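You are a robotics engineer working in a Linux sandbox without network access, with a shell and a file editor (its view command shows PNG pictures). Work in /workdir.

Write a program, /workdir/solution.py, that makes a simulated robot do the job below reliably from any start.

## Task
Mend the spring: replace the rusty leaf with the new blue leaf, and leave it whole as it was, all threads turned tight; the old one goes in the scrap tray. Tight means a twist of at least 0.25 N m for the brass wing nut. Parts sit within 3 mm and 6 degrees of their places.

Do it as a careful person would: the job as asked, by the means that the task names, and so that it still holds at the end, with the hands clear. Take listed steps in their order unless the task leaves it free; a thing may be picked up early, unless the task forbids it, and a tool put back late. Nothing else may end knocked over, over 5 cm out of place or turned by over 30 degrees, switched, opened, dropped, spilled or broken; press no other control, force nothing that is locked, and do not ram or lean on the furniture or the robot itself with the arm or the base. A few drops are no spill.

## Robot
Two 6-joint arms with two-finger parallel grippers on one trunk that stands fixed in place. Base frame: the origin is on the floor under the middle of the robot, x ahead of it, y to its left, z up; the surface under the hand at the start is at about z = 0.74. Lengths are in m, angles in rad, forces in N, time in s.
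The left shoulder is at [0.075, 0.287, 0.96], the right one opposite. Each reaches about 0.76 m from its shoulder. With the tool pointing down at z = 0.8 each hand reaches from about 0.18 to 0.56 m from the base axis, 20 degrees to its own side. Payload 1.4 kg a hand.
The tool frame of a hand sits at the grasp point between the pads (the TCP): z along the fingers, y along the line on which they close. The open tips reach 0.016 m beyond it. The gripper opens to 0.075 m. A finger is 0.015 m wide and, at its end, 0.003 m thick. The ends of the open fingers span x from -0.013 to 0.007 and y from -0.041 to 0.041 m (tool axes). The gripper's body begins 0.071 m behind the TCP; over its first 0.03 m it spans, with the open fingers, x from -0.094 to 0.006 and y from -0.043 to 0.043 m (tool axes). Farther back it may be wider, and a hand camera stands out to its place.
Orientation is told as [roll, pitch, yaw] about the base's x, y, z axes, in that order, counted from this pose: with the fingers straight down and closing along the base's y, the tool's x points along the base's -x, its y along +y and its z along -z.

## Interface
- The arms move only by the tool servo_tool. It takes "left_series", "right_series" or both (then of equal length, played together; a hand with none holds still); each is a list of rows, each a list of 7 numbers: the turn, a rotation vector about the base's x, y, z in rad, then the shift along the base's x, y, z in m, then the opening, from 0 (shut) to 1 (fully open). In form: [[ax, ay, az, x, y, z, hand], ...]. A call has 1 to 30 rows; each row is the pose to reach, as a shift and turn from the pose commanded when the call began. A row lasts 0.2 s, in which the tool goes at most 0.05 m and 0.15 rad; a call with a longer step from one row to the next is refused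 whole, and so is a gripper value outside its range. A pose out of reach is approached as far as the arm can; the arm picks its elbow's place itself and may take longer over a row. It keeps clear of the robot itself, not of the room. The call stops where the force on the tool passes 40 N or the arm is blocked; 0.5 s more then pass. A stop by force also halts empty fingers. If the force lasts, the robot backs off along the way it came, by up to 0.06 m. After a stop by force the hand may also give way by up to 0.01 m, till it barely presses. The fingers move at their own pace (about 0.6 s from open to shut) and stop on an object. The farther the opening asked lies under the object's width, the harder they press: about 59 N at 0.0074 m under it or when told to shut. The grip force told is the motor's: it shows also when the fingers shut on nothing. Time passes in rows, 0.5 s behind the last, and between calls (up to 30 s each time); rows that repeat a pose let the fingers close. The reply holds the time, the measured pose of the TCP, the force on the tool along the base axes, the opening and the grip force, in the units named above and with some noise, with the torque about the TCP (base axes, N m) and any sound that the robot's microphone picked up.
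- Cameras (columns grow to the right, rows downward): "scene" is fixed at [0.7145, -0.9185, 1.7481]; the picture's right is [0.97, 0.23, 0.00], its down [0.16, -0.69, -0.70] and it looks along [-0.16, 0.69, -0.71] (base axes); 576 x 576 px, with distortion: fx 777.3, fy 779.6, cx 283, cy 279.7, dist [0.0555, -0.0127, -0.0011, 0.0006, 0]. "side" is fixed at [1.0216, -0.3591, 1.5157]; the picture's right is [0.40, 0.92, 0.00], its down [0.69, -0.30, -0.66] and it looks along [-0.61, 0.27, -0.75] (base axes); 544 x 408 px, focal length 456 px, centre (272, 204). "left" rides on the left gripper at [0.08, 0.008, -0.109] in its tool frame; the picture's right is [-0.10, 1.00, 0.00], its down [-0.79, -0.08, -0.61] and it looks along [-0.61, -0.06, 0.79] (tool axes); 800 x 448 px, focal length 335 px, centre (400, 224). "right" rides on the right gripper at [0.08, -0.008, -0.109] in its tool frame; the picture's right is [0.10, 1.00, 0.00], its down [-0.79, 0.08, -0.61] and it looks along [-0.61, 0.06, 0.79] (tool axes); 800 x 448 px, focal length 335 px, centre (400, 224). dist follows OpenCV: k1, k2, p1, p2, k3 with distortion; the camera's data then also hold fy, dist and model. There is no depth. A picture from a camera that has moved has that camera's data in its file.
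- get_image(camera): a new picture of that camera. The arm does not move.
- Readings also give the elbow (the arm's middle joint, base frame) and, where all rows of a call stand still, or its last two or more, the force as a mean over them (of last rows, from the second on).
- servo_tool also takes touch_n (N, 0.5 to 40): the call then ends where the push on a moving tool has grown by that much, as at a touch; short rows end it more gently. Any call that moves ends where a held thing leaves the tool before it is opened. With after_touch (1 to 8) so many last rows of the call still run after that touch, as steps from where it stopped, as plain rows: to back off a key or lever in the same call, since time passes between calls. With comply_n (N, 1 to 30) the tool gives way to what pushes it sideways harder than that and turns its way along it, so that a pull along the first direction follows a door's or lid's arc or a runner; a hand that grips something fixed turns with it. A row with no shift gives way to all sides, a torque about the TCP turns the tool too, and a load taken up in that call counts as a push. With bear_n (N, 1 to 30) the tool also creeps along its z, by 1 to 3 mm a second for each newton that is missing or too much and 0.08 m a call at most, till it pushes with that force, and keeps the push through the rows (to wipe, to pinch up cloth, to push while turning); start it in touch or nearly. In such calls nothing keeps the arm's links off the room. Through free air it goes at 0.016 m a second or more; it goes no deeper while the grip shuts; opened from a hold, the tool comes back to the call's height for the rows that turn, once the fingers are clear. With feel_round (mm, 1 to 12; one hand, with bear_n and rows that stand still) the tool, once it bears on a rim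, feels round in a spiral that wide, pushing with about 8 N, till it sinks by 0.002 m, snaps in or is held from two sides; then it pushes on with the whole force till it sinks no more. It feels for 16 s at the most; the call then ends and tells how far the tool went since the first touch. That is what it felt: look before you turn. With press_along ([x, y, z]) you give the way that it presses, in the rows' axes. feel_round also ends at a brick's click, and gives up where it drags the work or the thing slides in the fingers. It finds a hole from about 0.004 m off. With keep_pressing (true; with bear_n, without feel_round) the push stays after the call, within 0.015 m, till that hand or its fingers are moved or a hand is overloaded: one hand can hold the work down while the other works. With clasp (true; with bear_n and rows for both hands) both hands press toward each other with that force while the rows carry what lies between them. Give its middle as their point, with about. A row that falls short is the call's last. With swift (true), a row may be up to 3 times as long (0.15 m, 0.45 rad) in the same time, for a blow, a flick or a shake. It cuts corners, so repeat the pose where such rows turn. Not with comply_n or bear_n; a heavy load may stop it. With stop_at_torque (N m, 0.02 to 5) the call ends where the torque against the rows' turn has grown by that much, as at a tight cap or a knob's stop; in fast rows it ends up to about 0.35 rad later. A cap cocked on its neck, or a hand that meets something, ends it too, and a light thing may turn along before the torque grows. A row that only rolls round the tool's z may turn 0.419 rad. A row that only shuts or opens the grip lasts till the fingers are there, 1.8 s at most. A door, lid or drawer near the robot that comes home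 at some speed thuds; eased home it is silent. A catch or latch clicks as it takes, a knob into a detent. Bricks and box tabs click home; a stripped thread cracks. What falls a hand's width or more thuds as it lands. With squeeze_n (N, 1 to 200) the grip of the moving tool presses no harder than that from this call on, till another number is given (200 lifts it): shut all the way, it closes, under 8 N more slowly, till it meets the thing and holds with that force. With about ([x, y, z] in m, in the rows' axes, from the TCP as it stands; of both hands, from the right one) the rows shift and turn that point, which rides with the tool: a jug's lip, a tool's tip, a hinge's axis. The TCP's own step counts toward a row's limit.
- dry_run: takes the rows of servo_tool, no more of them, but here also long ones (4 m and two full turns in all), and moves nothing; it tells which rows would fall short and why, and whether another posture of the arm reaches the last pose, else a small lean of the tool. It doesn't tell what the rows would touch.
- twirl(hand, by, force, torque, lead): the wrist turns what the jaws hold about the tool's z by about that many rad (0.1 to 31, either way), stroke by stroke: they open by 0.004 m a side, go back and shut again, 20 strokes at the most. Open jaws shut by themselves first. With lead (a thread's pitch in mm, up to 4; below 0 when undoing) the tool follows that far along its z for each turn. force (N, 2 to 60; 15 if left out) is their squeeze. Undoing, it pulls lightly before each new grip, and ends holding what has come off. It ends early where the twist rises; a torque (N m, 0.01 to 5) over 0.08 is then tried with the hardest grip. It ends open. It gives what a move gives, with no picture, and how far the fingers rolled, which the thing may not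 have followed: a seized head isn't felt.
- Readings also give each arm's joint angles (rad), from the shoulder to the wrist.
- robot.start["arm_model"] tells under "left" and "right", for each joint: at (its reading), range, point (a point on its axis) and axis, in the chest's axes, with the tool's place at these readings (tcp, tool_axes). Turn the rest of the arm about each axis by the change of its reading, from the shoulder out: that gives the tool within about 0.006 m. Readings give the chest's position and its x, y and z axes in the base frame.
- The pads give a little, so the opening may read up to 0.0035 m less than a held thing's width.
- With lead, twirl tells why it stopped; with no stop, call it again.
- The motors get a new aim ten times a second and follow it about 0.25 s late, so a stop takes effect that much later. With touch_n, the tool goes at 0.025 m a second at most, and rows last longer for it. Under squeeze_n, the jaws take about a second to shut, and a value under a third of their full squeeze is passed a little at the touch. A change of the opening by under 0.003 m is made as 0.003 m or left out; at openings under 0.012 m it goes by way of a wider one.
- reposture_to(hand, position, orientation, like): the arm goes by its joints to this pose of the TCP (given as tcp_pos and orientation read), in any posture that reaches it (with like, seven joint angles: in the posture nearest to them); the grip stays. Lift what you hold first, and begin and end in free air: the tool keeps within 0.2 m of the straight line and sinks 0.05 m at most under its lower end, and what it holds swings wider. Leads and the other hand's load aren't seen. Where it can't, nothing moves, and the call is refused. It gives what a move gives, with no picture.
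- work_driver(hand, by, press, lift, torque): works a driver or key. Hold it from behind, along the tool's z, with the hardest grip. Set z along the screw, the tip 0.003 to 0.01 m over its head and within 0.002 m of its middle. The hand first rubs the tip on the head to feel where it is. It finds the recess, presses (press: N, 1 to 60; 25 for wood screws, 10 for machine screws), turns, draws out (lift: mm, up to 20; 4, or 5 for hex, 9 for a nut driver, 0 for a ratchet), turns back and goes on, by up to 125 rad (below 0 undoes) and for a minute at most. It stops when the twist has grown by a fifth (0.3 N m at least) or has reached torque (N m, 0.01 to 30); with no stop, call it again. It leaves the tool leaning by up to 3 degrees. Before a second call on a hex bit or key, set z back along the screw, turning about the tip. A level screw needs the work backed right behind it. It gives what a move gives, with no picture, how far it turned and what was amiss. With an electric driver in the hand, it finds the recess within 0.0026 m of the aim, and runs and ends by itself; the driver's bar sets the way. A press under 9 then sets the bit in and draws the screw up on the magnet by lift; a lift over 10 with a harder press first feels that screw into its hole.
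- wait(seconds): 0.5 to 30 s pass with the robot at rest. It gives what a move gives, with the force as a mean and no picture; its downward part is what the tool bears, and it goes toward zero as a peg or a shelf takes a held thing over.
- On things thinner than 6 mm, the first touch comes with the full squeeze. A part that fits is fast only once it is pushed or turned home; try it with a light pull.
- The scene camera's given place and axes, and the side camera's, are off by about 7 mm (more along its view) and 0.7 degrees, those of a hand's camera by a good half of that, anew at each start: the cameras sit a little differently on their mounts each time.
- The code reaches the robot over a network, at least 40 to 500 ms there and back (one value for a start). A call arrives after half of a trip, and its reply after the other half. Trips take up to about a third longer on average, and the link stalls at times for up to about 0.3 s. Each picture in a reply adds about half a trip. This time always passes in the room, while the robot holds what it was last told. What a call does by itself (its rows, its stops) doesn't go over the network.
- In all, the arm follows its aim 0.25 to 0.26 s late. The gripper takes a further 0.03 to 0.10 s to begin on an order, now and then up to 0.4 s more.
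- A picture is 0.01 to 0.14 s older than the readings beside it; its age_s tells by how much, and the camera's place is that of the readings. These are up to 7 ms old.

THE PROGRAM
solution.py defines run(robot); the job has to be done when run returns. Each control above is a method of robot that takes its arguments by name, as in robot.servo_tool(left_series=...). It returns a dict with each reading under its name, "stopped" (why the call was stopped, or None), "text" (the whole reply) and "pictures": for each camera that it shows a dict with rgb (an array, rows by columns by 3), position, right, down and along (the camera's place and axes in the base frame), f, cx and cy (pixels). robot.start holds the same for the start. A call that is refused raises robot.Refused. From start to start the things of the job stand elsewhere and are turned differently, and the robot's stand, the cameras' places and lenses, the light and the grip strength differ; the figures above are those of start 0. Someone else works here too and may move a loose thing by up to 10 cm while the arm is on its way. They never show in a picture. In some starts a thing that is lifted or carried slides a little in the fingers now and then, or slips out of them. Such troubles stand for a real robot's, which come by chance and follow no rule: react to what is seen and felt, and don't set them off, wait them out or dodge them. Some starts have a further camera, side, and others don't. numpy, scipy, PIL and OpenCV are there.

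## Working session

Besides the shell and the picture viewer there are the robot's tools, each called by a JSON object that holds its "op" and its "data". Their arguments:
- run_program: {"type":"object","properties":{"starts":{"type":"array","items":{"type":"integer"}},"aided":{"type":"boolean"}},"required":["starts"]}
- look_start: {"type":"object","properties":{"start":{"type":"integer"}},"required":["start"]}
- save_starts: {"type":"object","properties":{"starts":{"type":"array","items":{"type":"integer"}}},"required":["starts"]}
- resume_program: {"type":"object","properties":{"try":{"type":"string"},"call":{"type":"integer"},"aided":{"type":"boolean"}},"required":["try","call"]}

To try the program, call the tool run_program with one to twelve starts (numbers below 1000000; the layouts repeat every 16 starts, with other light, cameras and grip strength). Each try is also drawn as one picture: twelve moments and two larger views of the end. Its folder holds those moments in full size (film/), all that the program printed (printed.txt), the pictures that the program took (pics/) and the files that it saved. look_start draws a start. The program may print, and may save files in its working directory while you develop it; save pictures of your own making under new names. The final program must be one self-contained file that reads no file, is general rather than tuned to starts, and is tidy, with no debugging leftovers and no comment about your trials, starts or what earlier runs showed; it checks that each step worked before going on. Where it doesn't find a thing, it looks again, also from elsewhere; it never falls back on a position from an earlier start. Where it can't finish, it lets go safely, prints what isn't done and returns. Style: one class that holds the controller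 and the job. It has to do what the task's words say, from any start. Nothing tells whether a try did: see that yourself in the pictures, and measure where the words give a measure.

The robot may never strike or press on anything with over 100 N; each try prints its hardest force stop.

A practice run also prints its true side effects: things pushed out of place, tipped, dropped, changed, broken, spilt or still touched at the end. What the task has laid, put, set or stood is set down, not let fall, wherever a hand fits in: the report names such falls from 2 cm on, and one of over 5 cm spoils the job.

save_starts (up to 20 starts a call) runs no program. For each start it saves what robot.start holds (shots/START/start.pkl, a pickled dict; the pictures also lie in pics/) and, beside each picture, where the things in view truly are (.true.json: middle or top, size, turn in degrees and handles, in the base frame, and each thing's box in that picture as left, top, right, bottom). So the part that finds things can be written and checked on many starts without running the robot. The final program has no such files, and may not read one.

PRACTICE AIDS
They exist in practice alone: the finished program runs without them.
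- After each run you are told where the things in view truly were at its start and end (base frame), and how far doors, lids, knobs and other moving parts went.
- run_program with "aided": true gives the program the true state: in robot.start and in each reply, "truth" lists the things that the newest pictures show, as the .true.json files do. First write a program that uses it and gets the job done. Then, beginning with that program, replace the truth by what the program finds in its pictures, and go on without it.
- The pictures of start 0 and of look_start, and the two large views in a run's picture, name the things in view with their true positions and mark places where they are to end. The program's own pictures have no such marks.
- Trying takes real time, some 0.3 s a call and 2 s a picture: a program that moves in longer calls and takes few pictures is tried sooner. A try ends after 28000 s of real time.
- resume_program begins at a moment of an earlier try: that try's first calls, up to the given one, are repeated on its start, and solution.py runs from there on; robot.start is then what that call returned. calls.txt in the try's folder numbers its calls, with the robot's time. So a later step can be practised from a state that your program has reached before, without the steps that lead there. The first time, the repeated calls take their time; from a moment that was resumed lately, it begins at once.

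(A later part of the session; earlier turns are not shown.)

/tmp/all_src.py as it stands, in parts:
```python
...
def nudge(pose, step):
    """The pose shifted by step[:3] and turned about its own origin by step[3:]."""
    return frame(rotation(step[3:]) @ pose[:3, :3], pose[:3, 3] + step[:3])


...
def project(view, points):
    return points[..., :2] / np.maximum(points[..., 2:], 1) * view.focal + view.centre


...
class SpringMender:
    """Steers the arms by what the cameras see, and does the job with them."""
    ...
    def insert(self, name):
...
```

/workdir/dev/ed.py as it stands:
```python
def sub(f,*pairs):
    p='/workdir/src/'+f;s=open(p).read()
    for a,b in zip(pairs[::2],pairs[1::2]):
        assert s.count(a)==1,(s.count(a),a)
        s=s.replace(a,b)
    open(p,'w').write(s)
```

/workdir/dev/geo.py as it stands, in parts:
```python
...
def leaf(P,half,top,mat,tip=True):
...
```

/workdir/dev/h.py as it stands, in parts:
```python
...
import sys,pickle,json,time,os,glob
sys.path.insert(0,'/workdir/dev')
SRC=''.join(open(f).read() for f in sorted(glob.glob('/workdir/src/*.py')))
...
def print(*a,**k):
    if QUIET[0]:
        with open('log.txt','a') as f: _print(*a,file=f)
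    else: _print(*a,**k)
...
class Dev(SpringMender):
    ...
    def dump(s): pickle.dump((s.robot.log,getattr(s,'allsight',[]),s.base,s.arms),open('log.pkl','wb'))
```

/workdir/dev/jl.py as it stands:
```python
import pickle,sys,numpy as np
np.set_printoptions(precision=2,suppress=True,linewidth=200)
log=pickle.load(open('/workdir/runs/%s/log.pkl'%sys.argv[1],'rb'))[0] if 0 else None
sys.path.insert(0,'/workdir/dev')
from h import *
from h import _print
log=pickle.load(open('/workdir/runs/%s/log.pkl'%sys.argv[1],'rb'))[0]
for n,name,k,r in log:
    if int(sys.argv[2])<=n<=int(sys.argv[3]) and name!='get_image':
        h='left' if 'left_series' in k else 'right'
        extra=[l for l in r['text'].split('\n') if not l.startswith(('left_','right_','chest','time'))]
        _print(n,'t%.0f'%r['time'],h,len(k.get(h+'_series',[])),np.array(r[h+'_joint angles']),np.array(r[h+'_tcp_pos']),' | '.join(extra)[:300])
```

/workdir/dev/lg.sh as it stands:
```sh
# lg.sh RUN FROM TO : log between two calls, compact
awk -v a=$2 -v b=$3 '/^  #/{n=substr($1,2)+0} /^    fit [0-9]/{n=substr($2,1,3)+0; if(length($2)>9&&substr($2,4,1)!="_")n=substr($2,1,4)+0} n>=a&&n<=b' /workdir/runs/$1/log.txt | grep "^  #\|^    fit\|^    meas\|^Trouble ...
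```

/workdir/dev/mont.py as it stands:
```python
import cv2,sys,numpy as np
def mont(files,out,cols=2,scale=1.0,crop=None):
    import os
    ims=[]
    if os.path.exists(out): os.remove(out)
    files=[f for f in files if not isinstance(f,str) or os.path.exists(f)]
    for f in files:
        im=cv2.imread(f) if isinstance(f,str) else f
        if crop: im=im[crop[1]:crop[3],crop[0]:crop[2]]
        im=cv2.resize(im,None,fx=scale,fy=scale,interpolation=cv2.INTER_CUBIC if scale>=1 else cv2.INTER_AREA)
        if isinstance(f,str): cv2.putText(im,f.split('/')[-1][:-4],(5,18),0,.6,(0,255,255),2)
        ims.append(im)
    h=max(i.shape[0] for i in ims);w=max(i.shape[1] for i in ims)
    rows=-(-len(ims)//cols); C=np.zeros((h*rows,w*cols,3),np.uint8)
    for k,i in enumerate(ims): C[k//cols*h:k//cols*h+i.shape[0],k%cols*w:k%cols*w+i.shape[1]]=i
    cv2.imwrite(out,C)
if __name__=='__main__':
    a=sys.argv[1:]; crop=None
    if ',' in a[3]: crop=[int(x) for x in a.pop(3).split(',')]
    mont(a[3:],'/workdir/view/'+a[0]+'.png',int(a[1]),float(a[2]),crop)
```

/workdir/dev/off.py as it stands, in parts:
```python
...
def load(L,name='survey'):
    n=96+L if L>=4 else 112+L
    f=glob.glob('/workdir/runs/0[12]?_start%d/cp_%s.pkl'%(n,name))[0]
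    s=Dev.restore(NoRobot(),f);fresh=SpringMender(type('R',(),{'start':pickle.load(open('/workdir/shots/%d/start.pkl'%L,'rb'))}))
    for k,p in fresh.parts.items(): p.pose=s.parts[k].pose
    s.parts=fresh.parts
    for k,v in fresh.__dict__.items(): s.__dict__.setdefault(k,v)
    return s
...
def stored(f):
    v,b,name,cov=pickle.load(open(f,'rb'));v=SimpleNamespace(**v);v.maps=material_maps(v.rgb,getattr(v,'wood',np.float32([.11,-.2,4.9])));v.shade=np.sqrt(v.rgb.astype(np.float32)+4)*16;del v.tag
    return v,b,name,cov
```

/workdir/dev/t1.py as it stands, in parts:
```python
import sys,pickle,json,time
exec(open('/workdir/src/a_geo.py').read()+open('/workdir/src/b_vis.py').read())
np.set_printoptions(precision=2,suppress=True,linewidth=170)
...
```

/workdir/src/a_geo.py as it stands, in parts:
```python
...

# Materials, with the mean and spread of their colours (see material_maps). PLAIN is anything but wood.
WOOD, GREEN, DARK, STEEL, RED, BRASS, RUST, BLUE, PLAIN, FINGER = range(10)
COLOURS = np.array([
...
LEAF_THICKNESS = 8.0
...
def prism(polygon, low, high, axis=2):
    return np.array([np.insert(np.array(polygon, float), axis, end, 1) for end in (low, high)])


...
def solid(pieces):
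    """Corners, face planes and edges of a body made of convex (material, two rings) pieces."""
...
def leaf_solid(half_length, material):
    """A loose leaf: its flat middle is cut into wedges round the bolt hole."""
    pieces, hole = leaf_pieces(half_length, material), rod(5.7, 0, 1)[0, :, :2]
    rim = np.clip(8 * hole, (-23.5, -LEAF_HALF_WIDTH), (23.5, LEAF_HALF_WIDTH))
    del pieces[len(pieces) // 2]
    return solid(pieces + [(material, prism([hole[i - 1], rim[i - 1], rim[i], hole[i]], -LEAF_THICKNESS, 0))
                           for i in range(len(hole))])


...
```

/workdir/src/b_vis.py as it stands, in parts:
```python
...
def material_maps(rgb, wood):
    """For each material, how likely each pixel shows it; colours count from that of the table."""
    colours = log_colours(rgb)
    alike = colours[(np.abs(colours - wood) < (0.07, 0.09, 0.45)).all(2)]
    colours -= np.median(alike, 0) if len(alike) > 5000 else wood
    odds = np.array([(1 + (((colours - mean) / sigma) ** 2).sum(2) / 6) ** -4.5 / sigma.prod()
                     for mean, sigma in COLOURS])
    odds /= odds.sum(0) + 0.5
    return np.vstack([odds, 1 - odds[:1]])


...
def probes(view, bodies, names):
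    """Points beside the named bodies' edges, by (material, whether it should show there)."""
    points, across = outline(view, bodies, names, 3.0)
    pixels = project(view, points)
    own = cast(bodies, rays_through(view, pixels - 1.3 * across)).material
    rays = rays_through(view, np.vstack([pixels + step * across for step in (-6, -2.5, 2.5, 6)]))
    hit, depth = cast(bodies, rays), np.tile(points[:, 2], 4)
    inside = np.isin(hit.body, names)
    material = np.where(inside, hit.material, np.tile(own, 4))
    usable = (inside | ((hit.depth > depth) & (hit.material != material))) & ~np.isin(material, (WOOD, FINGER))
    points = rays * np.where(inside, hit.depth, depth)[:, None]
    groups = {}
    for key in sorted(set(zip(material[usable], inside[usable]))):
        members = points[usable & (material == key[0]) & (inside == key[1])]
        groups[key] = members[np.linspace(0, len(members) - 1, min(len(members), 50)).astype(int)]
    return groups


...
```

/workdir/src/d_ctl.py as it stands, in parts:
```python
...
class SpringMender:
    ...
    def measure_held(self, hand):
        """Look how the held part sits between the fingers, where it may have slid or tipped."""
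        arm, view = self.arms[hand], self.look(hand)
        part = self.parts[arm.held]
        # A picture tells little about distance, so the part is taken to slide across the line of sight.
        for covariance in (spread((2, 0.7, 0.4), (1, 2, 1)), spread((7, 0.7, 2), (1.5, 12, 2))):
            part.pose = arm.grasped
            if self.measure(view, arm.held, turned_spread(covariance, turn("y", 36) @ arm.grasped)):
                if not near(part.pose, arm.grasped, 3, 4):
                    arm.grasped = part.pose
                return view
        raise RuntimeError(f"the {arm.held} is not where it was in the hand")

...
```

View /workdir/view/a.png

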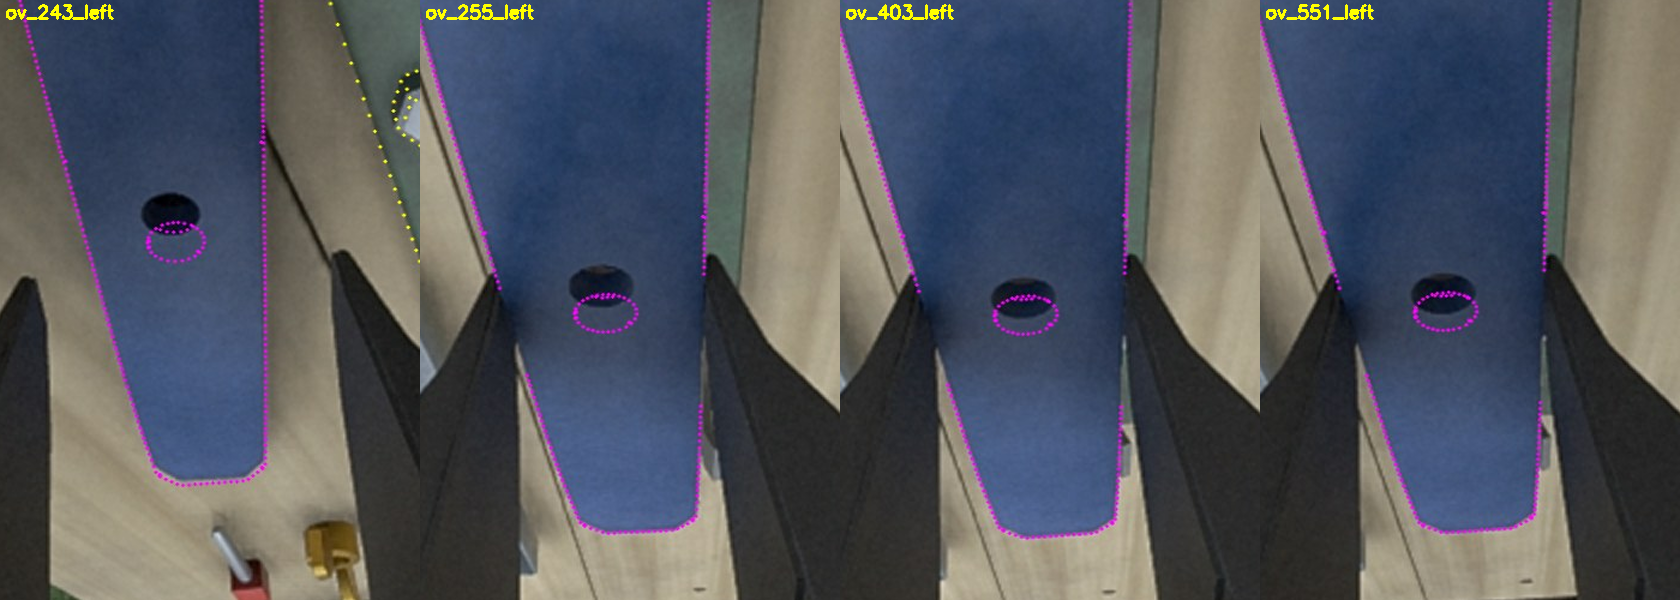

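```bash
cd /workdir; cp -r src src_bak9; nproc; cat dev/ed.py; cat > /tmp/e1.py <<'P'
import sys; sys.path.insert(0,'/workdir/dev')
from ed import *
sub('a_geo.py','''# Materials, with the mean and spread of their colours (see material_maps). PLAIN is anything but wood.
WOOD, GREEN, DARK, STEEL, RED, BRASS, RUST, BLUE, PLAIN, FINGER = range(10)''',
'''# Materials, with the mean and spread of their colours (see material_maps). PLAIN is anything but wood,
# and HOLE is a small patch that is darker than all round it.
WOOD, GREEN, DARK, STEEL, RED, BRASS, RUST, BLUE, PLAIN, HOLE, FINGER = range(11)''',
'''    return solid(pieces + [(material, prism([hole[i - 1], rim[i - 1], rim[i], hole[i]], -LEAF_THICKNESS, 0))
                           for i in range(len(hole))])''',
'''    leaf = solid(pieces + [(material, prism([hole[i - 1], rim[i - 1], rim[i], hole[i]], -LEAF_THICKNESS, 0))
                           for i in range(len(hole))])
    leaf.materials[leaf.first[len(pieces):] + 5] = HOLE
    return leaf''')
sub('b_vis.py','''    return np.vstack([odds, 1 - odds[:1]])''',
'''    sunken = cv2.morphologyEx(colours[..., 2], cv2.MORPH_BLACKHAT, np.ones((23, 23)))
    return np.array([*odds, 1 - odds[WOOD], np.clip(2 * sunken - 0.2, 0, 1)])''')
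P
python3 /tmp/e1.py; cat > /tmp/t.py <<'P'
import sys; sys.path.insert(0,'dev')
from off import *
import h
from multiprocessing import Pool
cv2.setNumThreads(1)
fresh=SpringMender(type('R',(),{'start':pickle.load(open('/workdir/shots/0/start.pkl','rb'))}))
sh=fresh.parts['blue leaf'].shape
print(sh.normals[sh.materials==HOLE][:3],sh.offsets[sh.materials==HOLE])
def one(f):
    v,b,name,cov=stored(f)
    r0=h._fit(v,b,[name],b[name][1],cov)
    b={k:((fresh.parts[k].shape,p) if 'leaf' in k else (s,p)) for k,(s,p) in b.items()}
    r1=h._fit(v,b,[name],b[name][1],cov)
    return f,r0.agreement,r0.score,r0.step,r1.agreement,r1.score,r1.step
F=sorted(glob.glob('runs/044_*/m_*leaf.pkl'));print(len(F))
with Pool(8) as p: R=p.map(one,F)
pickle.dump(R,open('/tmp/R.pkl','wb'))
P
time python3 /tmp/t.py
```

```text
2
def sub(f,*pairs):
    p='/workdir/src/'+f;s=open(p).read()
    for a,b in zip(pairs[::2],pairs[1::2]):
        assert s.count(a)==1,(s.count(a),a)
        s=s.replace(a,b)
    open(p,'w').write(s)
[[-1.    0.    0.  ]
 [-0.87 -0.5   0.  ]
 [-0.5  -0.87  0.  ]] [-5.51 -5.51 -5.51 -5.51 -5.51 -5.51 -5.51 -5.51 -5.51 -5.51 -5.51 -5.51]
270
real	2m31.178s
user	4m56.049s
sys	0m2.317s
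```

```bash
cd /workdir; cat > /tmp/t2.py <<'P'
import pickle,numpy as np
np.set_printoptions(precision=1,suppress=True)
R=pickle.load(open('/tmp/R.pkl','rb'))
G=[r for r in R if max(r[1],r[4])>0.55 and max(r[2],r[5])>0.7]
print(len(G),np.mean([r[1] for r in G]),np.mean([r[4] for r in G]),np.mean([r[2] for r in G]),np.mean([r[5] for r in G]))
k=0
for f,a0,s0,p0,a1,s1,p1 in G:
    if abs(a1-a0)>0.05 or s1<0.8 or np.linalg.norm(p0[:3]-p1[:3])>2:
        if '414' in f and 'blue' in f and a1>a0:
            k+=1
            if k>4: continue
        print(f[9:].replace('start','').replace('leaf.pkl',''),'a %.2f %.2f s %.2f %.2f'%(a0,a1,s0,s1),p0[:3],p1[:3])
print(k)
P
python3 /tmp/t2.py
```

```text
256 0.843247179574251 0.8351059451196395 0.9433454 0.9218782
406/m_010_scene_blue a 0.75 0.73 s 0.99 0.97 [4.8 0.2 1.5] [-12.1  -0.6  -1.5]
406/m_015_left_blue a 0.93 0.84 s 0.99 0.88 [-1.1  0.5 -0.3] [-4.1  0.5 -0.1]
406/m_017_left_blue a 0.91 0.82 s 0.96 0.89 [-0.2 -0.3 -0.6] [-4.7 -0.2 -0.3]
406/m_026_left_blue a 0.89 0.88 s 0.98 0.88 [ 3.3  0.5 -0.1] [-4.1  0.5 -0.1]
406/m_232_left_rusty a 0.77 0.86 s 0.97 0.97 [ 3.9 -0.5  0.2] [ 1.1 -0.5  0.6]
406/m_256_right_rusty a 0.79 0.89 s 0.97 0.98 [2.2 0.2 0.4] [-0.4  0.2  1.2]
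406/m_294_left_short a 0.89 0.95 s 0.89 0.90 [ 0.3  0.2 -0.1] [0.1 0.2 0. ]
406/m_318_left_short a 0.86 0.80 s 0.97 0.86 [ 1.2 -0.  -0.3] [ 0.3 -0.  -0.3]
410/m_322_right_rusty a 0.70 0.64 s 0.95 0.93 [-0.1  0.2  3. ] [3.3 0.8 6.7]
410/m_324_right_rusty a 0.88 0.80 s 0.96 0.91 [ 0.5 -1.1  0.3] [-0.5 -1.1  0.1]
410/m_326_right_rusty a 0.95 0.86 s 0.95 0.91 [-0.2  0.7  0.3] [-3.6  0.7 -0.1]
410/m_335_right_rusty a 0.92 0.85 s 0.97 0.90 [-0.4  0.8  0.3] [-3.9  0.8 -0.1]
411/m_013_side_blue a 0.61 0.75 s 0.94 0.93 [6.2 2.3 1.3] [-4.1  2.2 -0.3]
411/m_015_left_blue a 0.87 0.77 s 0.96 0.90 [ 0.7 -0.3  0.4] [ 0.3 -0.3  0.2]
411/m_028_left_blue a 0.96 0.70 s 0.99 0.83 [1.6 0.5 0.3] [8.7 0.5 0. ]
411/m_188_left_short a 0.85 0.84 s 0.93 0.76 [-0.1  0.   0.4] [-0.1  0.   0.5]
411/m_217_left_blue a 0.94 0.77 s 0.99 0.87 [-0.1  0.8  0. ] [-3.7  0.8  0.1]
411/m_219_left_blue a 0.89 0.81 s 0.99 0.88 [-0.5  0.   0.1] [-1.   0.1  0.2]
411/m_224_left_blue a 0.86 0.86 s 0.95 0.74 [0.4 0.1 0.3] [0.4 0.1 0.4]
411/m_227_left_blue a 0.83 0.78 s 0.96 0.72 [0.4 0.1 0.6] [ 0.2 -0.1 -0. ]
411/m_239_left_blue a 0.78 0.71 s 0.96 0.85 [0.4 0.1 0.6] [ 1.4 -0.1  1.1]
411/m_248_left_blue a 0.89 0.84 s 0.99 0.95 [2.2 0.1 1. ] [0.  0.1 0. ]
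411/m_257_left_short a 0.88 0.88 s 0.90 0.71 [-0.3  0.1  0.2] [-0.3  0.1  0.2]
411/m_259_left_short a 0.83 0.82 s 0.94 0.72 [ 0.2 -0.2  0. ] [ 0.2 -0.2  0. ]
412/m_181_left_rusty a 0.89 0.79 s 0.96 0.96 [-0.  -0.2 -0.3] [-0.5 -0.4  0.6]
412/m_192_left_rusty a 0.78 0.91 s 0.96 0.99 [ 0.3 -1.7  0.5] [ 3.7 -1.7  0.9]
412/m_196_left_blue a 0.82 0.94 s 0.96 0.97 [ 4.  -0.4 -0.5] [-0.2 -0.3 -0.3]
412/m_201_left_blue a 0.75 0.79 s 0.95 0.97 [-0.2  0.3 -0. ] [-2.4 -0.1 -1.2]
413/m_010_scene_blue a 0.66 0.76 s 0.98 0.94 [4.9 0.2 0. ] [-10.9   0.2  -0. ]
413/m_015_left_blue a 0.96 0.78 s 0.99 0.87 [-0.6 -0.1 -0.1] [-10.   -0.1  -0.1]
413/m_017_left_blue a 0.93 0.78 s 0.98 0.85 [-0.4  0.  -0.5] [-6.5  0.  -0.2]
413/m_029_left_blue a 0.84 0.70 s 0.98 0.86 [-0.6 -0.1 -7.5] [ 7.9 -0.3 -5.6]
413/m_202_left_short a 0.79 0.86 s 0.93 0.92 [-1.  -0.   0.9] [-0.1 -0.   0.7]
413/m_231_left_short a 0.51 0.71 s 0.84 0.77 [ -1.4  -1.8 -15.4] [ -0.2  -1.2 -20.2]
413/m_233_left_short a 0.75 0.35 s 0.87 0.84 [  0.3   0.3 -10.2] [ 0.3  0.  -2.9]
413/m_235_left_short a 0.63 0.36 s 0.71 0.66 [ 1.1  1.2 -2.7] [-0.4 -0.7 -1.9]
413/m_243_left_short a 0.70 0.69 s 0.90 0.87 [-11.2 -13.7  -8.7] [-10.2 -20.   -2.8]
413/m_245_left_short a 0.29 0.59 s 0.78 0.71 [-1.  -0.3 -1.7] [-0.1  0.5  0.8]
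413/m_247_left_short a 0.67 0.23 s 0.72 0.65 [-0.6  0.7 -1.7] [ 0.1 -0.6 -1.3]
413/m_255_left_short a 0.80 0.68 s 0.91 0.91 [-12.2  -7.4 -14.7] [-11.1 -16.7  -6.2]
413/m_257_left_short a 0.57 0.51 s 0.74 0.65 [-0.9  1.8 -1.5] [-0.1  1.6  1.7]
413/m_259_left_short a 0.47 0.68 s 0.86 0.82 [-3.5  1.2 -5.2] [ -5.5   1.  -12.6]
413/m_270_left_short a 0.89 0.18 s 0.81 0.83 [  0.9  -0.8 -15.6] [  0.8  -0.5 -18.8]
413/m_275_left_short a 0.61 0.61 s 0.72 0.63 [ 0.2 -0.6 -1.8] [-0.8 -0.2 -0.5]
413/m_284_left_short a 0.75 0.56 s 0.84 0.85 [  0.1  -0.3 -23.2] [  0.4  -0.1 -24.3]
413/m_286_left_short a 0.49 0.61 s 0.74 0.65 [ 0.   3.5 -1.1] [-0.1 -0.2 -1.6]
413/m_293_left_short a 0.00 0.75 s 0.86 0.86 [ -0.5  -1.2 -19. ] [ -0.   -0.2 -23.2]
413/m_300_left_short a 0.00 0.84 s 0.84 0.85 [  0.   -0.8 -19.3] [  0.2  -0.2 -23.3]
413/m_310_left_short a 0.82 0.72 s 0.81 0.81 [ -0.3   0.7 -14.2] [-1.  -0.1 -7.3]
413/m_312_left_short a 0.54 0.71 s 0.85 0.78 [ -0.1  -0.  -11. ] [ -0.3   0.1 -13.1]
413/m_321_left_short a 0.00 0.61 s 0.83 0.84 [ -0.5  -0.4 -20.1] [  0.2  -0.4 -21.8]
413/m_325_left_short a 0.50 0.61 s 0.85 0.79 [-1.4 -0.8 -7.2] [  0.1  -0.3 -11.9]
413/m_337_left_short a 0.79 0.86 s 0.85 0.76 [ -0.2   0.1 -15.4] [ -0.2  -0.1 -14.6]
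413/m_343_left_short a 0.87 0.50 s 0.86 0.85 [ -0.1  -0.2 -22.7] [  0.8  -0.9 -20.6]
414/m_186_left_rusty a 0.89 0.83 s 0.98 0.94 [ 0.3  0.1 -0.3] [-0.3  0.1  0.3]
414/m_201_left_rusty a 0.80 0.92 s 0.95 0.94 [ 7.8 -0.5  0.2] [ 2.3 -0.4  0.7]
414/m_206_right_rusty a 0.69 0.80 s 0.92 0.93 [-1.  -0.1  1.3] [-0.7 -0.1  1.5]
414/m_220_right_rusty a 0.76 0.91 s 0.99 0.98 [-3.  0.  4.] [2.2 0.1 4.6]
414/m_241_left_blue a 0.77 0.87 s 0.96 0.93 [ 3.9 -0.1 -0.2] [-0.2 -0.1 -0.1]
414/m_243_left_blue a 0.79 0.93 s 0.95 0.95 [ 3.3 -0.  -0.3] [-4.2 -0.  -0.4]
414/m_252_left_blue a 0.68 0.68 s 0.96 0.92 [-0.6 -0.1 -0.8] [-4.3 -0.1 -2.7]
414/m_255_left_blue a 0.81 0.70 s 0.96 0.94 [-0.4 -0.1 -0.8] [-4.5 -0.1 -2.8]
414/m_268_left_blue a 0.80 0.73 s 0.96 0.94 [-0.4 -0.1 -0.9] [-4.9 -0.1 -3.1]
414/m_271_left_blue a 0.80 0.70 s 0.95 0.94 [-0.  -0.1 -0.4] [-3.8 -0.  -2.2]
414/m_284_left_blue a 0.79 0.75 s 0.96 0.94 [-0.2 -0.1 -0.4] [-4.4 -0.1 -2.7]
414/m_287_left_blue a 0.80 0.71 s 0.97 0.94 [ 0.  -0.  -0.1] [-4.1 -0.1 -2.2]
414/m_301_left_blue a 0.77 0.72 s 0.97 0.95 [-0.1 -0.  -0.1] [-4.2 -0.  -2.3]
414/m_304_left_blue a 0.79 0.73 s 0.97 0.95 [ 0.1  0.  -0. ] [-4. -0. -2.]
414/m_316_left_blue a 0.79 0.72 s 0.97 0.95 [0.1 0.  0. ] [-4.3 -0.  -2.2]
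414/m_318_left_blue a 0.80 0.72 s 0.96 0.94 [-0.1 -0.  -0.1] [-4.3 -0.1 -2.3]
414/m_331_left_blue a 0.79 0.72 s 0.96 0.94 [-0.  -0.  -0.1] [-4.4 -0.  -2.4]
414/m_333_left_blue a 0.82 0.67 s 0.96 0.93 [0.3 0.  0.1] [-4.1 -0.1 -2.7]
414/m_345_left_blue a 0.81 0.67 s 0.96 0.94 [0.3 0.  0.1] [-3.7 -0.1 -2.7]
414/m_350_left_blue a 0.83 0.66 s 0.96 0.93 [1.1 0.  0.4] [-4.7 -0.1 -3.8]
414/m_364_left_blue a 0.84 0.60 s 0.96 0.93 [ 1.1 -0.   0.5] [-4.7 -0.2 -3.7]
414/m_366_left_blue a 0.86 0.59 s 0.96 0.92 [-0.1  0.1 -0. ] [-4.9 -0.8 -4.5]
414/m_378_left_blue a 0.84 0.50 s 0.96 0.93 [-0.   0.1 -0.1] [-5.3 -0.8 -4.7]
414/m_391_left_blue a 0.78 0.96 s 0.97 0.92 [-4.5  1.1  0.1] [-11.7   1.1   0.1]
414/m_394_left_blue a 0.74 0.90 s 0.97 0.90 [-2.2 -0.4 -0.3] [-7.  -0.4  0.1]
414/m_420_left_blue a 0.83 0.83 s 0.96 0.97 [0.1 0.  0. ] [-3.4  0.  -0.9]
414/m_433_left_blue a 0.82 0.81 s 0.95 0.97 [ 0.1  0.  -0. ] [-3.2  0.  -0.9]
414/m_450_left_blue a 0.80 0.79 s 0.95 0.97 [-0.1 -0.  -0.1] [-3.6  0.  -1.1]
414/m_452_left_blue a 0.83 0.73 s 0.95 0.96 [0.6 0.  0.8] [-3.3 -0.1 -1.8]
414/m_464_left_blue a 0.83 0.75 s 0.95 0.97 [0.6 0.  0.8] [-3.2 -0.  -1.6]
414/m_466_left_blue a 0.84 0.75 s 0.96 0.96 [ 0.3 -0.   0.1] [-4.1 -0.  -2. ]
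414/m_478_left_blue a 0.82 0.71 s 0.96 0.96 [ 0.1 -0.   0.1] [-4.   0.1 -1.8]
414/m_480_left_blue a 0.82 0.74 s 0.96 0.96 [ 0.1  0.  -0.1] [-4.  -0.1 -2.7]
414/m_493_left_blue a 0.83 0.73 s 0.96 0.96 [ 0.2  0.  -0.1] [-4.1 -0.  -2.2]
414/m_495_left_blue a 0.85 0.71 s 0.97 0.96 [ 0.  0. -0.] [-4.1 -0.2 -2.9]
414/m_507_left_blue a 0.83 0.69 s 0.97 0.96 [ 0.2  0.  -0.1] [-4.1 -0.1 -2.7]
414/m_509_left_blue a 0.82 0.67 s 0.96 0.95 [ 0.4  0.  -0.1] [-4.2 -0.1 -3.1]
414/m_523_left_blue a 0.84 0.68 s 0.96 0.95 [ 0.5 -0.  -0.1] [-4.3 -0.1 -2.9]
414/m_596_left_blue a 0.83 0.82 s 0.96 0.98 [-0.2 -0.  -0. ] [-2.9  0.  -0.8]
415/m_012_left_blue a 0.76 0.63 s 0.97 0.95 [3.9 0.8 1.7] [16.3  0.4  3.8]
415/m_244_right_rusty a 0.89 0.95 s 0.95 0.98 [-3.   0.2  1. ] [-3.3  0.2  1.1]
415/m_249_left_blue a 0.87 0.95 s 0.97 0.99 [-4.7  0.1 -0.5] [-0.2  0.1 -0.4]
415/m_254_left_blue a 0.78 0.89 s 0.96 0.98 [ 0.2 -0.3 -0.7] [ 2.7  0.1 -2. ]
415/m_256_left_blue a 0.80 0.87 s 0.95 0.98 [ 0.9  0.1 -1.3] [ 2.8  0.1 -1.9]
16
```

```bash
cd /workdir; cat > /tmp/t3.py <<'P'
import sys; sys.path.insert(0,'dev')
from off import *
import h
ims=[]
for f in sys.argv[1:]:
    a,b_=f.split('/');f=glob.glob('runs/044_start%s/m_%s*leaf.pkl'%(a,b_))[0]
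    v,b,name,cov=stored(f)
    r=h._fit(v,b,[name],b[name][1],cov);P=b[name][1]@nudge(np.eye(4),r.step)
    c=project(v,P[:3,3]).astype(int)
    cr=lambda im:cv2.resize(cv2.getRectSubPix(im,(60,60),tuple(map(float,c))),None,fx=3,fy=3,interpolation=cv2.INTER_NEAREST)
    ims.append(np.vstack([cr(np.ascontiguousarray(v.rgb[:,:,::-1])),cr(np.dstack([(v.maps[HOLE]*255).astype(np.uint8)]*3))]))
cv2.imwrite('view/a.png',np.hstack(ims))
P
python3 /tmp/t3.py 413/015 411/028 411/224 406/015 411/257 410/326 414/243 412/196 415/249
```

```text
(no output)
```

View /workdir/view/a.png

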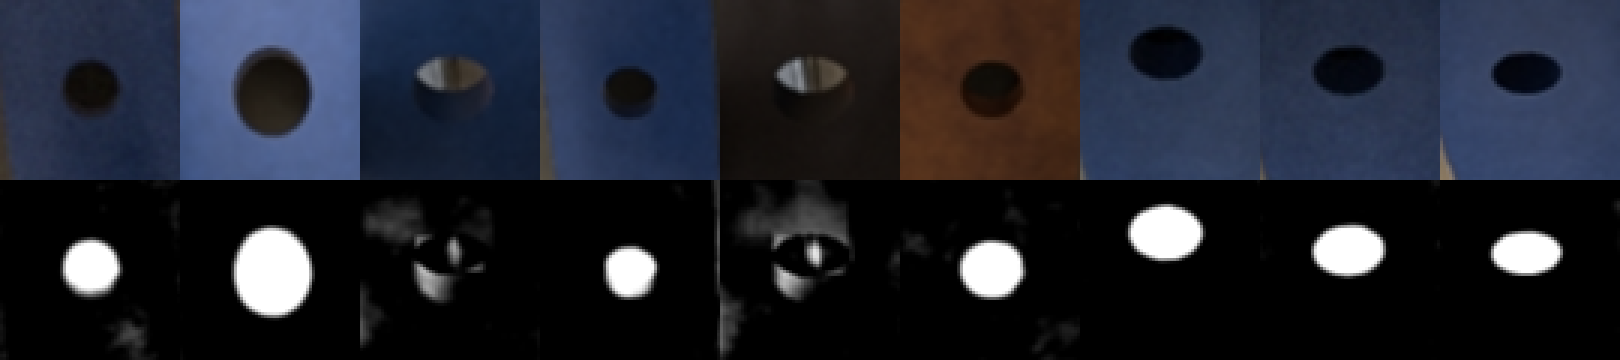

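```bash
cd /workdir; cat > /tmp/e1.py <<'P'
import sys; sys.path.insert(0,'/workdir/dev')
from ed import *
sub('b_vis.py','''    usable = (inside | ((hit.depth > depth) & (hit.material != material))) & ~np.isin(material, (WOOD, FINGER))
''','''    usable = (inside | ((hit.depth > depth) & (hit.material != material))) & ~np.isin(material, (WOOD, FINGER))
    inside |= material == HOLE
''',
'''    points = rays * np.where(inside, hit.depth, depth)[:, None]
''','''    points = rays * np.where(inside & (material != HOLE), hit.depth, depth)[:, None]
''')
sub('d_ctl.py','''        part = self.parts[arm.held]
        # A picture tells little''','''        part = self.parts[arm.held]
        view.maps[HOLE] = 1   # up in the air a hole need not look dark
        # A picture tells little''')
P
python3 /tmp/e1.py; cat > /tmp/t.py <<'P'
import sys; sys.path.insert(0,'dev')
from off import *
import h
from multiprocessing import Pool
cv2.setNumThreads(1)
fresh=SpringMender(type('R',(),{'start':pickle.load(open('/workdir/shots/0/start.pkl','rb'))}))
old={r[0]:r for r in pickle.load(open('/tmp/R.pkl','rb'))}
def one(f):
    v,b,name,cov=stored(f)
    if 'gripper' in b and norm((inv(b['gripper'][1])@b[name][1])[:3,3])<20: return None
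    b={k:((fresh.parts[k].shape,p) if 'leaf' in k else (s,p)) for k,(s,p) in b.items()}
    r1=h._fit(v,b,[name],b[name][1],cov)
    return (*old[f][:4],r1.agreement,r1.score,r1.step)
with Pool(2) as p: R=[r for r in p.map(one,list(old)) if r]
pickle.dump(R,open('/tmp/R2.pkl','wb'))
G=[r for r in R if max(r[1],r[4])>0.55 and max(r[2],r[5])>0.7]
print(len(G),[round(float(np.mean([r[i] for r in G])),3) for i in (1,4,2,5)])
for f,a0,s0,p0,a1,s1,p1 in G:
    if a1<a0-0.04 or s1<0.8: print(f[14:-8],'a %.2f %.2f s %.2f %.2f'%(a0,a1,s0,s1),p0[:3].round(1),p1[:3].round(1))
print('better:',[(r[0][14:23],round(float(r[4]-r[1]),2)) for r in G if r[4]>r[1]+0.05])
P
time python3 /tmp/t.py
```

```text
142 [0.841, 0.868, 0.941, 0.927]
406/m_204_left_short a 0.87 0.83 s 0.97 0.86 [-0.1  0.   0.5] [ 0.3 -0.   0.1]
406/m_318_left_short a 0.86 0.81 s 0.97 0.86 [ 1.2 -0.  -0.3] [ 0.3 -0.  -0.4]
411/m_015_left_blue a 0.87 0.77 s 0.96 0.96 [ 0.7 -0.3  0.4] [ 0.3 -0.3  0.2]
411/m_248_left_blue a 0.89 0.84 s 0.99 0.95 [2.2 0.1 1. ] [0.2 0.1 0. ]
412/m_005_left_blue a 0.87 0.82 s 0.96 0.97 [-0.8 -1.8 -2. ] [-1.2 -2.  -1.1]
413/m_017_left_blue a 0.93 0.83 s 0.98 0.95 [-0.4  0.  -0.5] [-2.9  0.  -0.2]
413/m_231_left_short a 0.51 0.73 s 0.84 0.78 [ -1.4  -1.8 -15.4] [  0.1  -0.6 -16.5]
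413/m_235_left_short a 0.63 0.36 s 0.71 0.66 [ 1.1  1.2 -2.7] [-0.2 -0.7 -2. ]
413/m_245_left_short a 0.29 0.58 s 0.78 0.72 [-1.  -0.3 -1.7] [-0.1  0.4  0.9]
413/m_247_left_short a 0.67 0.64 s 0.72 0.66 [-0.6  0.7 -1.7] [-0.2  0.4 -1.9]
413/m_255_left_short a 0.80 0.68 s 0.91 0.91 [-12.2  -7.4 -14.7] [-11.1 -16.7  -6.2]
413/m_257_left_short a 0.57 0.50 s 0.74 0.65 [-0.9  1.8 -1.5] [-0.2  1.6  1.7]
413/m_270_left_short a 0.89 0.18 s 0.81 0.83 [  0.9  -0.8 -15.6] [  0.8  -0.5 -18.8]
413/m_275_left_short a 0.61 0.61 s 0.72 0.63 [ 0.2 -0.6 -1.8] [-0.8 -0.2 -0.5]
413/m_284_left_short a 0.75 0.56 s 0.84 0.85 [  0.1  -0.3 -23.2] [  0.4  -0.1 -24.3]
413/m_312_left_short a 0.54 0.78 s 0.85 0.78 [ -0.1  -0.  -11. ] [ -0.2   0.3 -14.6]
413/m_325_left_short a 0.50 0.67 s 0.85 0.79 [-1.4 -0.8 -7.2] [  0.1  -0.2 -12.2]
413/m_337_left_short a 0.79 0.86 s 0.85 0.76 [ -0.2   0.1 -15.4] [ -0.2  -0.1 -14.6]
413/m_343_left_short a 0.87 0.50 s 0.86 0.85 [ -0.1  -0.2 -22.7] [  0.8  -0.9 -20.6]
414/m_186_left_rusty a 0.89 0.82 s 0.98 0.94 [ 0.3  0.1 -0.3] [-0.3  0.1  0.3]
415/m_012_left_blue a 0.76 0.66 s 0.97 0.95 [3.9 0.8 1.7] [16.1  0.6  3.4]
better: [('406/m_026', 0.07), ('406/m_232', 0.08), ('406/m_256', 0.11), ('406/m_294', 0.06), ('411/m_013', 0.13), ('412/m_192', 0.13), ('412/m_196', 0.12), ('413/m_010', 0.09), ('413/m_231', 0.22), ('413/m_245', 0.29), ('413/m_259', 0.24), ('413/m_293', 0.75), ('413/m_300', 0.84), ('413/m_312', 0.24), ('413/m_321', 0.97), ('413/m_325', 0.16), ('413/m_337', 0.07), ('414/m_201', 0.12), ('414/m_206', 0.11), ('414/m_216', 0.13), ('414/m_220', 0.15), ('414/m_241', 0.11), ('414/m_243', 0.14), ('414/m_391', 0.18), ('414/m_394', 0.17), ('414/m_396', 0.08), ('414/m_535', 0.16), ('414/m_538', 0.14), ('414/m_540', 0.11), ('415/m_244', 0.06), ('415/m_249', 0.08)]
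real	0m46.477s
user	1m27.496s
sys	0m1.652s
```

```bash
cd /workdir; sh dev/lg.sh 044_start415 268 385 130 | grep "^meas\|^Trouble\|open\|===" | cut -c1-110 | head -30; ls runs/044_start415/m_2[78]*short* runs/044_start415/m_3[0-8]*short* | sed 's/.*m_//' | tr '\n' ' '
```

```text
meas blue leaf 0.90 (0.7 0.1 108.3 | 0.1 0.0 179.9) in hand (2.6 -0.0 8.8 | -179.6 24.2 0.1)
#275 open left 53 -> 52.8 f 0
meas blue leaf 0.89 (0.6 0.4 83.7 | -0.2 0.3 179.8) 
=== step 8 put on the short leaf
meas short leaf 0.86 (-246.6 145.0 11.0 | 0.0 0.3 120.0) 
meas short leaf 0.87 (-247.1 144.3 10.7 | 0.0 0.3 119.9) 
#289 open left 0 -> 34.8 f 50
meas short leaf 0.80 (-0.2 -54.6 128.5 | 0.0 -0.2 0.2) in hand (0.4 0.0 9.8 | -179.8 -17.5 179.9)
meas short leaf 0.81 (-2.2 0.1 119.4 | 0.6 0.1 0.1) in hand (0.4 0.0 9.8 | -179.3 -17.6 179.9)
meas short leaf 0.83 (0.4 0.8 114.6 | -0.0 -0.1 -0.1) in hand (0.3 0.0 9.8 | -179.4 -17.6 179.9)
meas short leaf 0.85 (-1.2 -0.4 118.9 | 0.1 0.4 -0.1) in hand (0.3 -0.0 10.3 | -179.2 -17.5 179.9)
meas short leaf 0.83 (1.2 -0.9 114.0 | 0.1 -0.1 -0.1) in hand (0.2 0.0 10.4 | -179.2 -17.5 179.9)
meas short leaf 0.88 (0.5 -0.1 120.0 | 0.0 0.1 -0.1) in hand (0.2 -0.0 10.1 | -178.9 -17.6 179.9)
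meas short leaf 0.84 (0.9 0.2 114.5 | -0.4 -0.4 0.0) in hand (0.3 -0.0 10.2 | -179.3 -17.5 179.9)
meas short leaf 0.83 (-1.8 -0.2 117.9 | 0.1 0.4 -0.2) in hand (0.2 0.0 10.3 | -179.1 -17.5 179.9)
meas short leaf 0.83 (3.1 -0.3 114.6 | -0.2 -0.1 -0.1) in hand (0.2 0.0 10.3 | -179.3 -17.5 179.9)
meas short leaf 0.83 (-0.4 0.1 118.8 | 0.1 0.2 -0.0) in hand (0.2 -0.0 10.4 | -179.1 -17.5 179.9)
meas short leaf 0.83 (-0.6 -0.7 107.1 | 0.3 0.1 -0.0) in hand (0.2 0.0 10.5 | -178.9 -17.5 179.8)
#379 open left 53 -> 52.8 f 0
meas short leaf 0.87 (0.8 0.5 93.6 | -0.2 0.5 -0.2) 
=== step 9 screw the nut tight
meas nut 0.75 (-38.9 -215.2 -0.1 | -0.0 0.2 0.1) 
meas nut 0.79 (-37.9 -216.5 -0.1 | -0.2 0.3 -0.4) 
279_left_shortleaf.pkl 282_left_shortleaf.pkl 306_left_shortleaf.pkl 308_left_shortleaf.pkl 320_left_shortleaf.pkl 322_left_shortleaf.pkl 334_left_shortleaf.pkl 336_left_shortleaf.pkl 349_left_shortleaf.pkl 352_left_shortleaf.pkl 365_left_shortleaf.pkl 381_left_shortleaf.pkl 
```

```bash
cd /workdir; python3 dev/mont.py a 4 1.0 650,150,1000,650 runs/044_start415/ov_282_left.jpg runs/044_start415/ov_306_left.jpg runs/044_start415/ov_320_left.jpg runs/044_start415/ov_365_left.jpg;  sh dev/lg.sh 044_start415 289 308 130 | cut -c1-110 | head -24
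```

```text
#289 open left 0 -> 34.8 f 50
#290 l -> (-245 143 55) off [0.1 -0.9 -1.2] F [ 0 -0 -5] w 34.8 
#291 l -> (-2 -55 138) off [0.2 0.1 -0.6] F [ 5 1 -1] w 34.8 
fit 292 stand n 364 s0.85 a0.73 [0.9 -0.1 -0.6 | -0.01 -0.17 -0.11]
fit 292 short leaf n 268 s0.91 a0.88 [0.5 0.0 -0.5 | 0.19 -0.39 0.07]
meas short leaf 0.80 (-0.2 -54.6 128.5 | 0.0 -0.2 0.2) in hand (0.4 0.0 9.8 | -179.8 -17.5 179.9)
#293 l -> (-3 -0 128) off [-2.4 -0.2 0.1] F [-5 -1 -4] w 34.8 
fit 294 stand n 0 s0.78 a0.00 [-1.0 1.7 1.9 | 0.12 0.86 -0.08]
fit 294 short leaf n 271 s0.93 a0.86 [0.5 0.0 -0.5 | 0.65 -0.37 0.08]
meas short leaf 0.81 (-2.2 0.1 119.4 | 0.6 0.1 0.1) in hand (0.4 0.0 9.8 | -179.3 -17.6 179.9)
#295 l -> (-3 0 125) off [4.3 0.6 3.1] F [-1 -1 -2] w 34.8 
#296 l -> (-3 0 124) off [1.2 0.4 0.2] F [ 1 0 -1] w 34.8 
#297 l -> (-3 0 123) off [1.6 -0.4 1.6] F [ 4 0 -2] w 34.8 
#298 l -> (-3 0 123) off [1.9 -0.6 1.8] F [ 4 1 -2] w 34.8 
#299 l -> (-3 0 123) off [1.2 0.2 1.5] F [ 3 1 -0] w 34.8 
#300 l -> (-2 -0 123) off [1.1 0.2 1.4] F [-0 -1 -2] w 34.8 
#301 l -> (-3 0 123) off [0.2 -0.5 1.4] F [-2 -1 -2] w 34.8 
#302 l -> (-2 0 122) off [-0.8 -0.3 1.3] F [-5 -2 -1] w 34.8 
#303 l -> (-3 -1 122) off [0.9 -0.1 1.8] F [ 3 1 -0] w 34.8 
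#304 l -> (-3 1 122) off [0.7 -0.1 1.6] F [ 1 -1 0] w 34.8 
#305 l -> (-2 1 124) off [-0.0 -0.1 0.1] F [-2 -0 -1] w 34.8 
fit 306 stand n 21 s0.73 a0.90 [1.9 1.3 0.4 | 0.05 0.46 0.35]
fit 306 short leaf n 265 s0.93 a0.89 [0.6 0.0 -0.5 | 0.60 -0.37 0.10]
meas short leaf 0.83 (0.4 0.8 114.6 | -0.0 -0.1 -0.1) in hand (0.3 0.0 9.8 | -179.4 -17.6 179.9)
```

View /workdir/view/a.png

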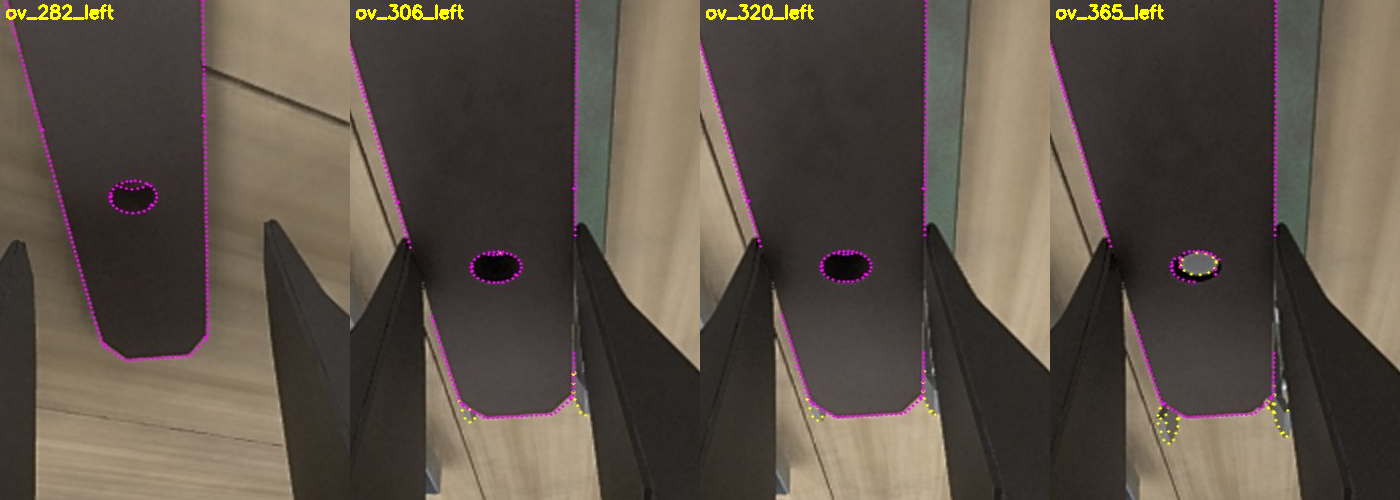

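```bash
cd /workdir; sh dev/lg.sh 044_start414 866 915 130 | cut -c1-110 | head -60; python3 dev/jl.py 044_start414 868 873 | cut -c1-220
```

```text
#866 l -> (-133 -30 145) off [-2.7 -1.3 1.5] F [1 0 2] w 59.3 
fit 867 stand n 929 s0.86 a0.74 [-1.0 0.1 -0.3 | 0.20 0.48 -0.23]
fit 867 left pin n 97 s0.95 a0.93 [0.6 -1.0 0.1 | -0.03 -1.23 0.67]
meas left pin 0.88 (-107.4 -42.3 82.6 | 1.8 -1.3 0.6) 
=== step 11 put in the right pin
#868 l -> (-310 85 265) off [-4.1 -1.2 1.0] F [ 1 -1 -1] w 59.3 
#869 r -> (302 -25 88) off [0.8 1.3 11.1] F [2 4 2] w 31.0 
fit 870_right stand n 151 s0.67 a0.44 [7.8 0.2 0.4 | -0.56 -0.07 -0.37]
fit 870_right right pin n 126 s0.93 a0.72 [-1.0 1.2 -0.1 | 0.22 0.01 -0.07]
meas right pin 0.67 (303.2 -22.9 6.9 | 0.2 0.0 -44.4) 
#871 r -> (302 -24 43) off [0.9 1.6 11.1] F [-1 -2 2] w 31.0 
#872 r -> (302 -24 43) off [1.9 4.7 15.0] F [4 6 0] w 31.0 
#873 r -> (302 -24 43) off [4.2 4.2 19.0] F [ 4 8 -0] w 31.0 
Trouble: something is in the right hand's way
#875 r -> (307 -19 97) off [2.7 3.0 10.9] F [ 5 8 -2] w 31.0 
=== step 11 put in the right pin
#876 r -> (302 -24 89) off [4.1 6.3 20.7] F [ -8 -13 -1] w 31.0 
#877 r -> (302 -24 89) off [0.0 1.2 11.3] F [ 8 12 -0] w 31.0 
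fit 878_right stand n 152 s0.67 a0.37 [7.2 -1.4 1.8 | -0.01 -0.38 -0.38]
fit 878_right right pin n 126 s0.94 a0.74 [-0.1 0.1 -0.1 | 0.16 0.02 0.06]
meas right pin 0.69 (303.2 -22.8 6.9 | 0.2 0.0 -44.3) 
#879 r -> (303 -24 43) off [2.0 4.6 19.0] F [-0 -2 1] w 31.0 
#880 r -> (303 -24 43) off [2.8 3.5 19.3] F [ 6 10 -0] w 31.0 
#881 r -> (303 -24 43) off [3.1 3.3 20.1] F [ 2 3 -0] w 31.0 
#882 r -> (303 -24 43) off [2.2 2.5 19.1] F [ 4 6 -1] w 31.0 
Trouble: something is in the right hand's way
#884 r -> (305 -21 97) off [1.9 2.4 14.5] F [-3 -5 -2] w 31.0 
=== step 11 put in the right pin
#885 r -> (303 -24 89) off [-0.7 -0.2 11.6] F [-5 -7 -1] w 31.0 
fit 886_right stand n 150 s0.67 a0.44 [7.5 -0.2 1.4 | -0.55 -0.16 -0.30]
fit 886_right right pin n 125 s0.93 a0.78 [-0.4 -0.1 -0.1 | 0.14 0.01 0.11]
meas right pin 0.73 (302.9 -22.6 6.9 | 0.1 0.0 -44.2) 
#887 r -> (302 -23 43) off [2.0 5.7 19.9] F [1 1 1] w 31.0 
#888 r -> (302 -23 43) off [2.9 3.9 18.6] F [1 0 0] w 31.0 
#889 r -> (302 -23 43) off [3.3 5.1 22.0] F [ 4 6 -1] w 31.0 
Trouble: something is in the right hand's way
#891 r -> (305 -18 100) off [3.3 6.8 23.6] F [5 8 0] w 31.0 
=== step 11 put in the right pin
#892 r -> (302 -23 89) off [2.4 3.0 19.8] F [-1 -0 1] w 31.0 
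#893 r -> (302 -23 89) off [0.6 0.5 13.9] F [ 1 1 -1] w 31.0 
#894 r -> (302 -23 89) off [2.0 5.0 24.4] F [ 2 4 -0] w 31.0 
#895 r -> (302 -23 89) off [3.7 6.4 32.6] F [3 3 1] w 31.0 
#896 r -> (302 -23 89) off [3.9 6.1 28.4] F [-0 1 2] w 31.0 
#897 r -> (302 -23 89) off [3.1 4.8 25.4] F [1 4 0] w 31.0 
#898 r -> (302 -23 89) off [2.4 4.8 22.8] F [ 0 0 -0] w 31.0 
#899 r -> (302 -23 89) off [2.6 4.4 18.9] F [-5 -7 -1] w 31.0 
Trouble: something is in the right hand's way
#901 r -> (305 -19 143) off [-1.2 -1.7 2.3] F [ 3 7 -1] w 31.0 
=== step 11 put in the right pin
#902 r -> (302 -23 89) off [-0.7 2.1 13.1] F [ -6 -11 -2] w 31.0 
#903 r -> (302 -23 89) off [3.0 3.1 21.3] F [ 1 1 -1] w 31.0 
#904 r -> (302 -23 89) off [4.0 6.8 30.8] F [6 9 1] w 31.0 
Trouble: something is in the right hand's way
#906 r -> (307 -17 154) off [-0.4 -1.1 -8.4] F [ 4 5 -3] w 31.0 SHORT
=== step 11 put in the right pin
#907 r -> (302 -23 89) off [3.9 5.1 23.1] F [ -6 -12 -0] w 31.0 
#908 r -> (302 -23 89) off [2.1 3.9 17.9] F [-3 -5 -0] w 31.0 
#909 r -> (302 -23 89) off [1.6 3.2 16.4] F [-2 -5 0] w 31.0 
#910 r -> (302 -23 89) off [2.1 2.2 15.9] F [-1 -2 0] w 31.0 
#911 r -> (302 -23 89) off [1.3 1.5 13.3] F [-2 -3 0] w 31.0 
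868 t1726 left 13 [-0.24 -0.08  0.    1.79  1.38  1.56 -0.23] [0.27 0.36 1.01] left joints allow a turn about the tool's z of: [1.92, -2.443]
869 t1732 right 23 [0.27 1.12 0.   0.73 0.78 1.7  0.25] [ 0.63 -0.15  0.84] right joints allow a turn about the tool's z of: [1.745, -2.269]
871 t1734 right 4 [0.28 1.16 0.   0.84 0.63 1.71 0.25] [ 0.63 -0.15  0.79] right joints allow a turn about the tool's z of: [1.745, -2.269]
872 t1736 right 4 [0.28 1.16 0.   0.83 0.63 1.73 0.25] [ 0.64 -0.15  0.79] right joints allow a turn about the tool's z of: [1.745, -2.269]
873 t1737 right 4 [0.28 1.15 0.   0.83 0.62 1.72 0.25] [ 0.64 -0.15  0.8 ] right joints allow a turn about the tool's z of: [1.745, -2.269]
```

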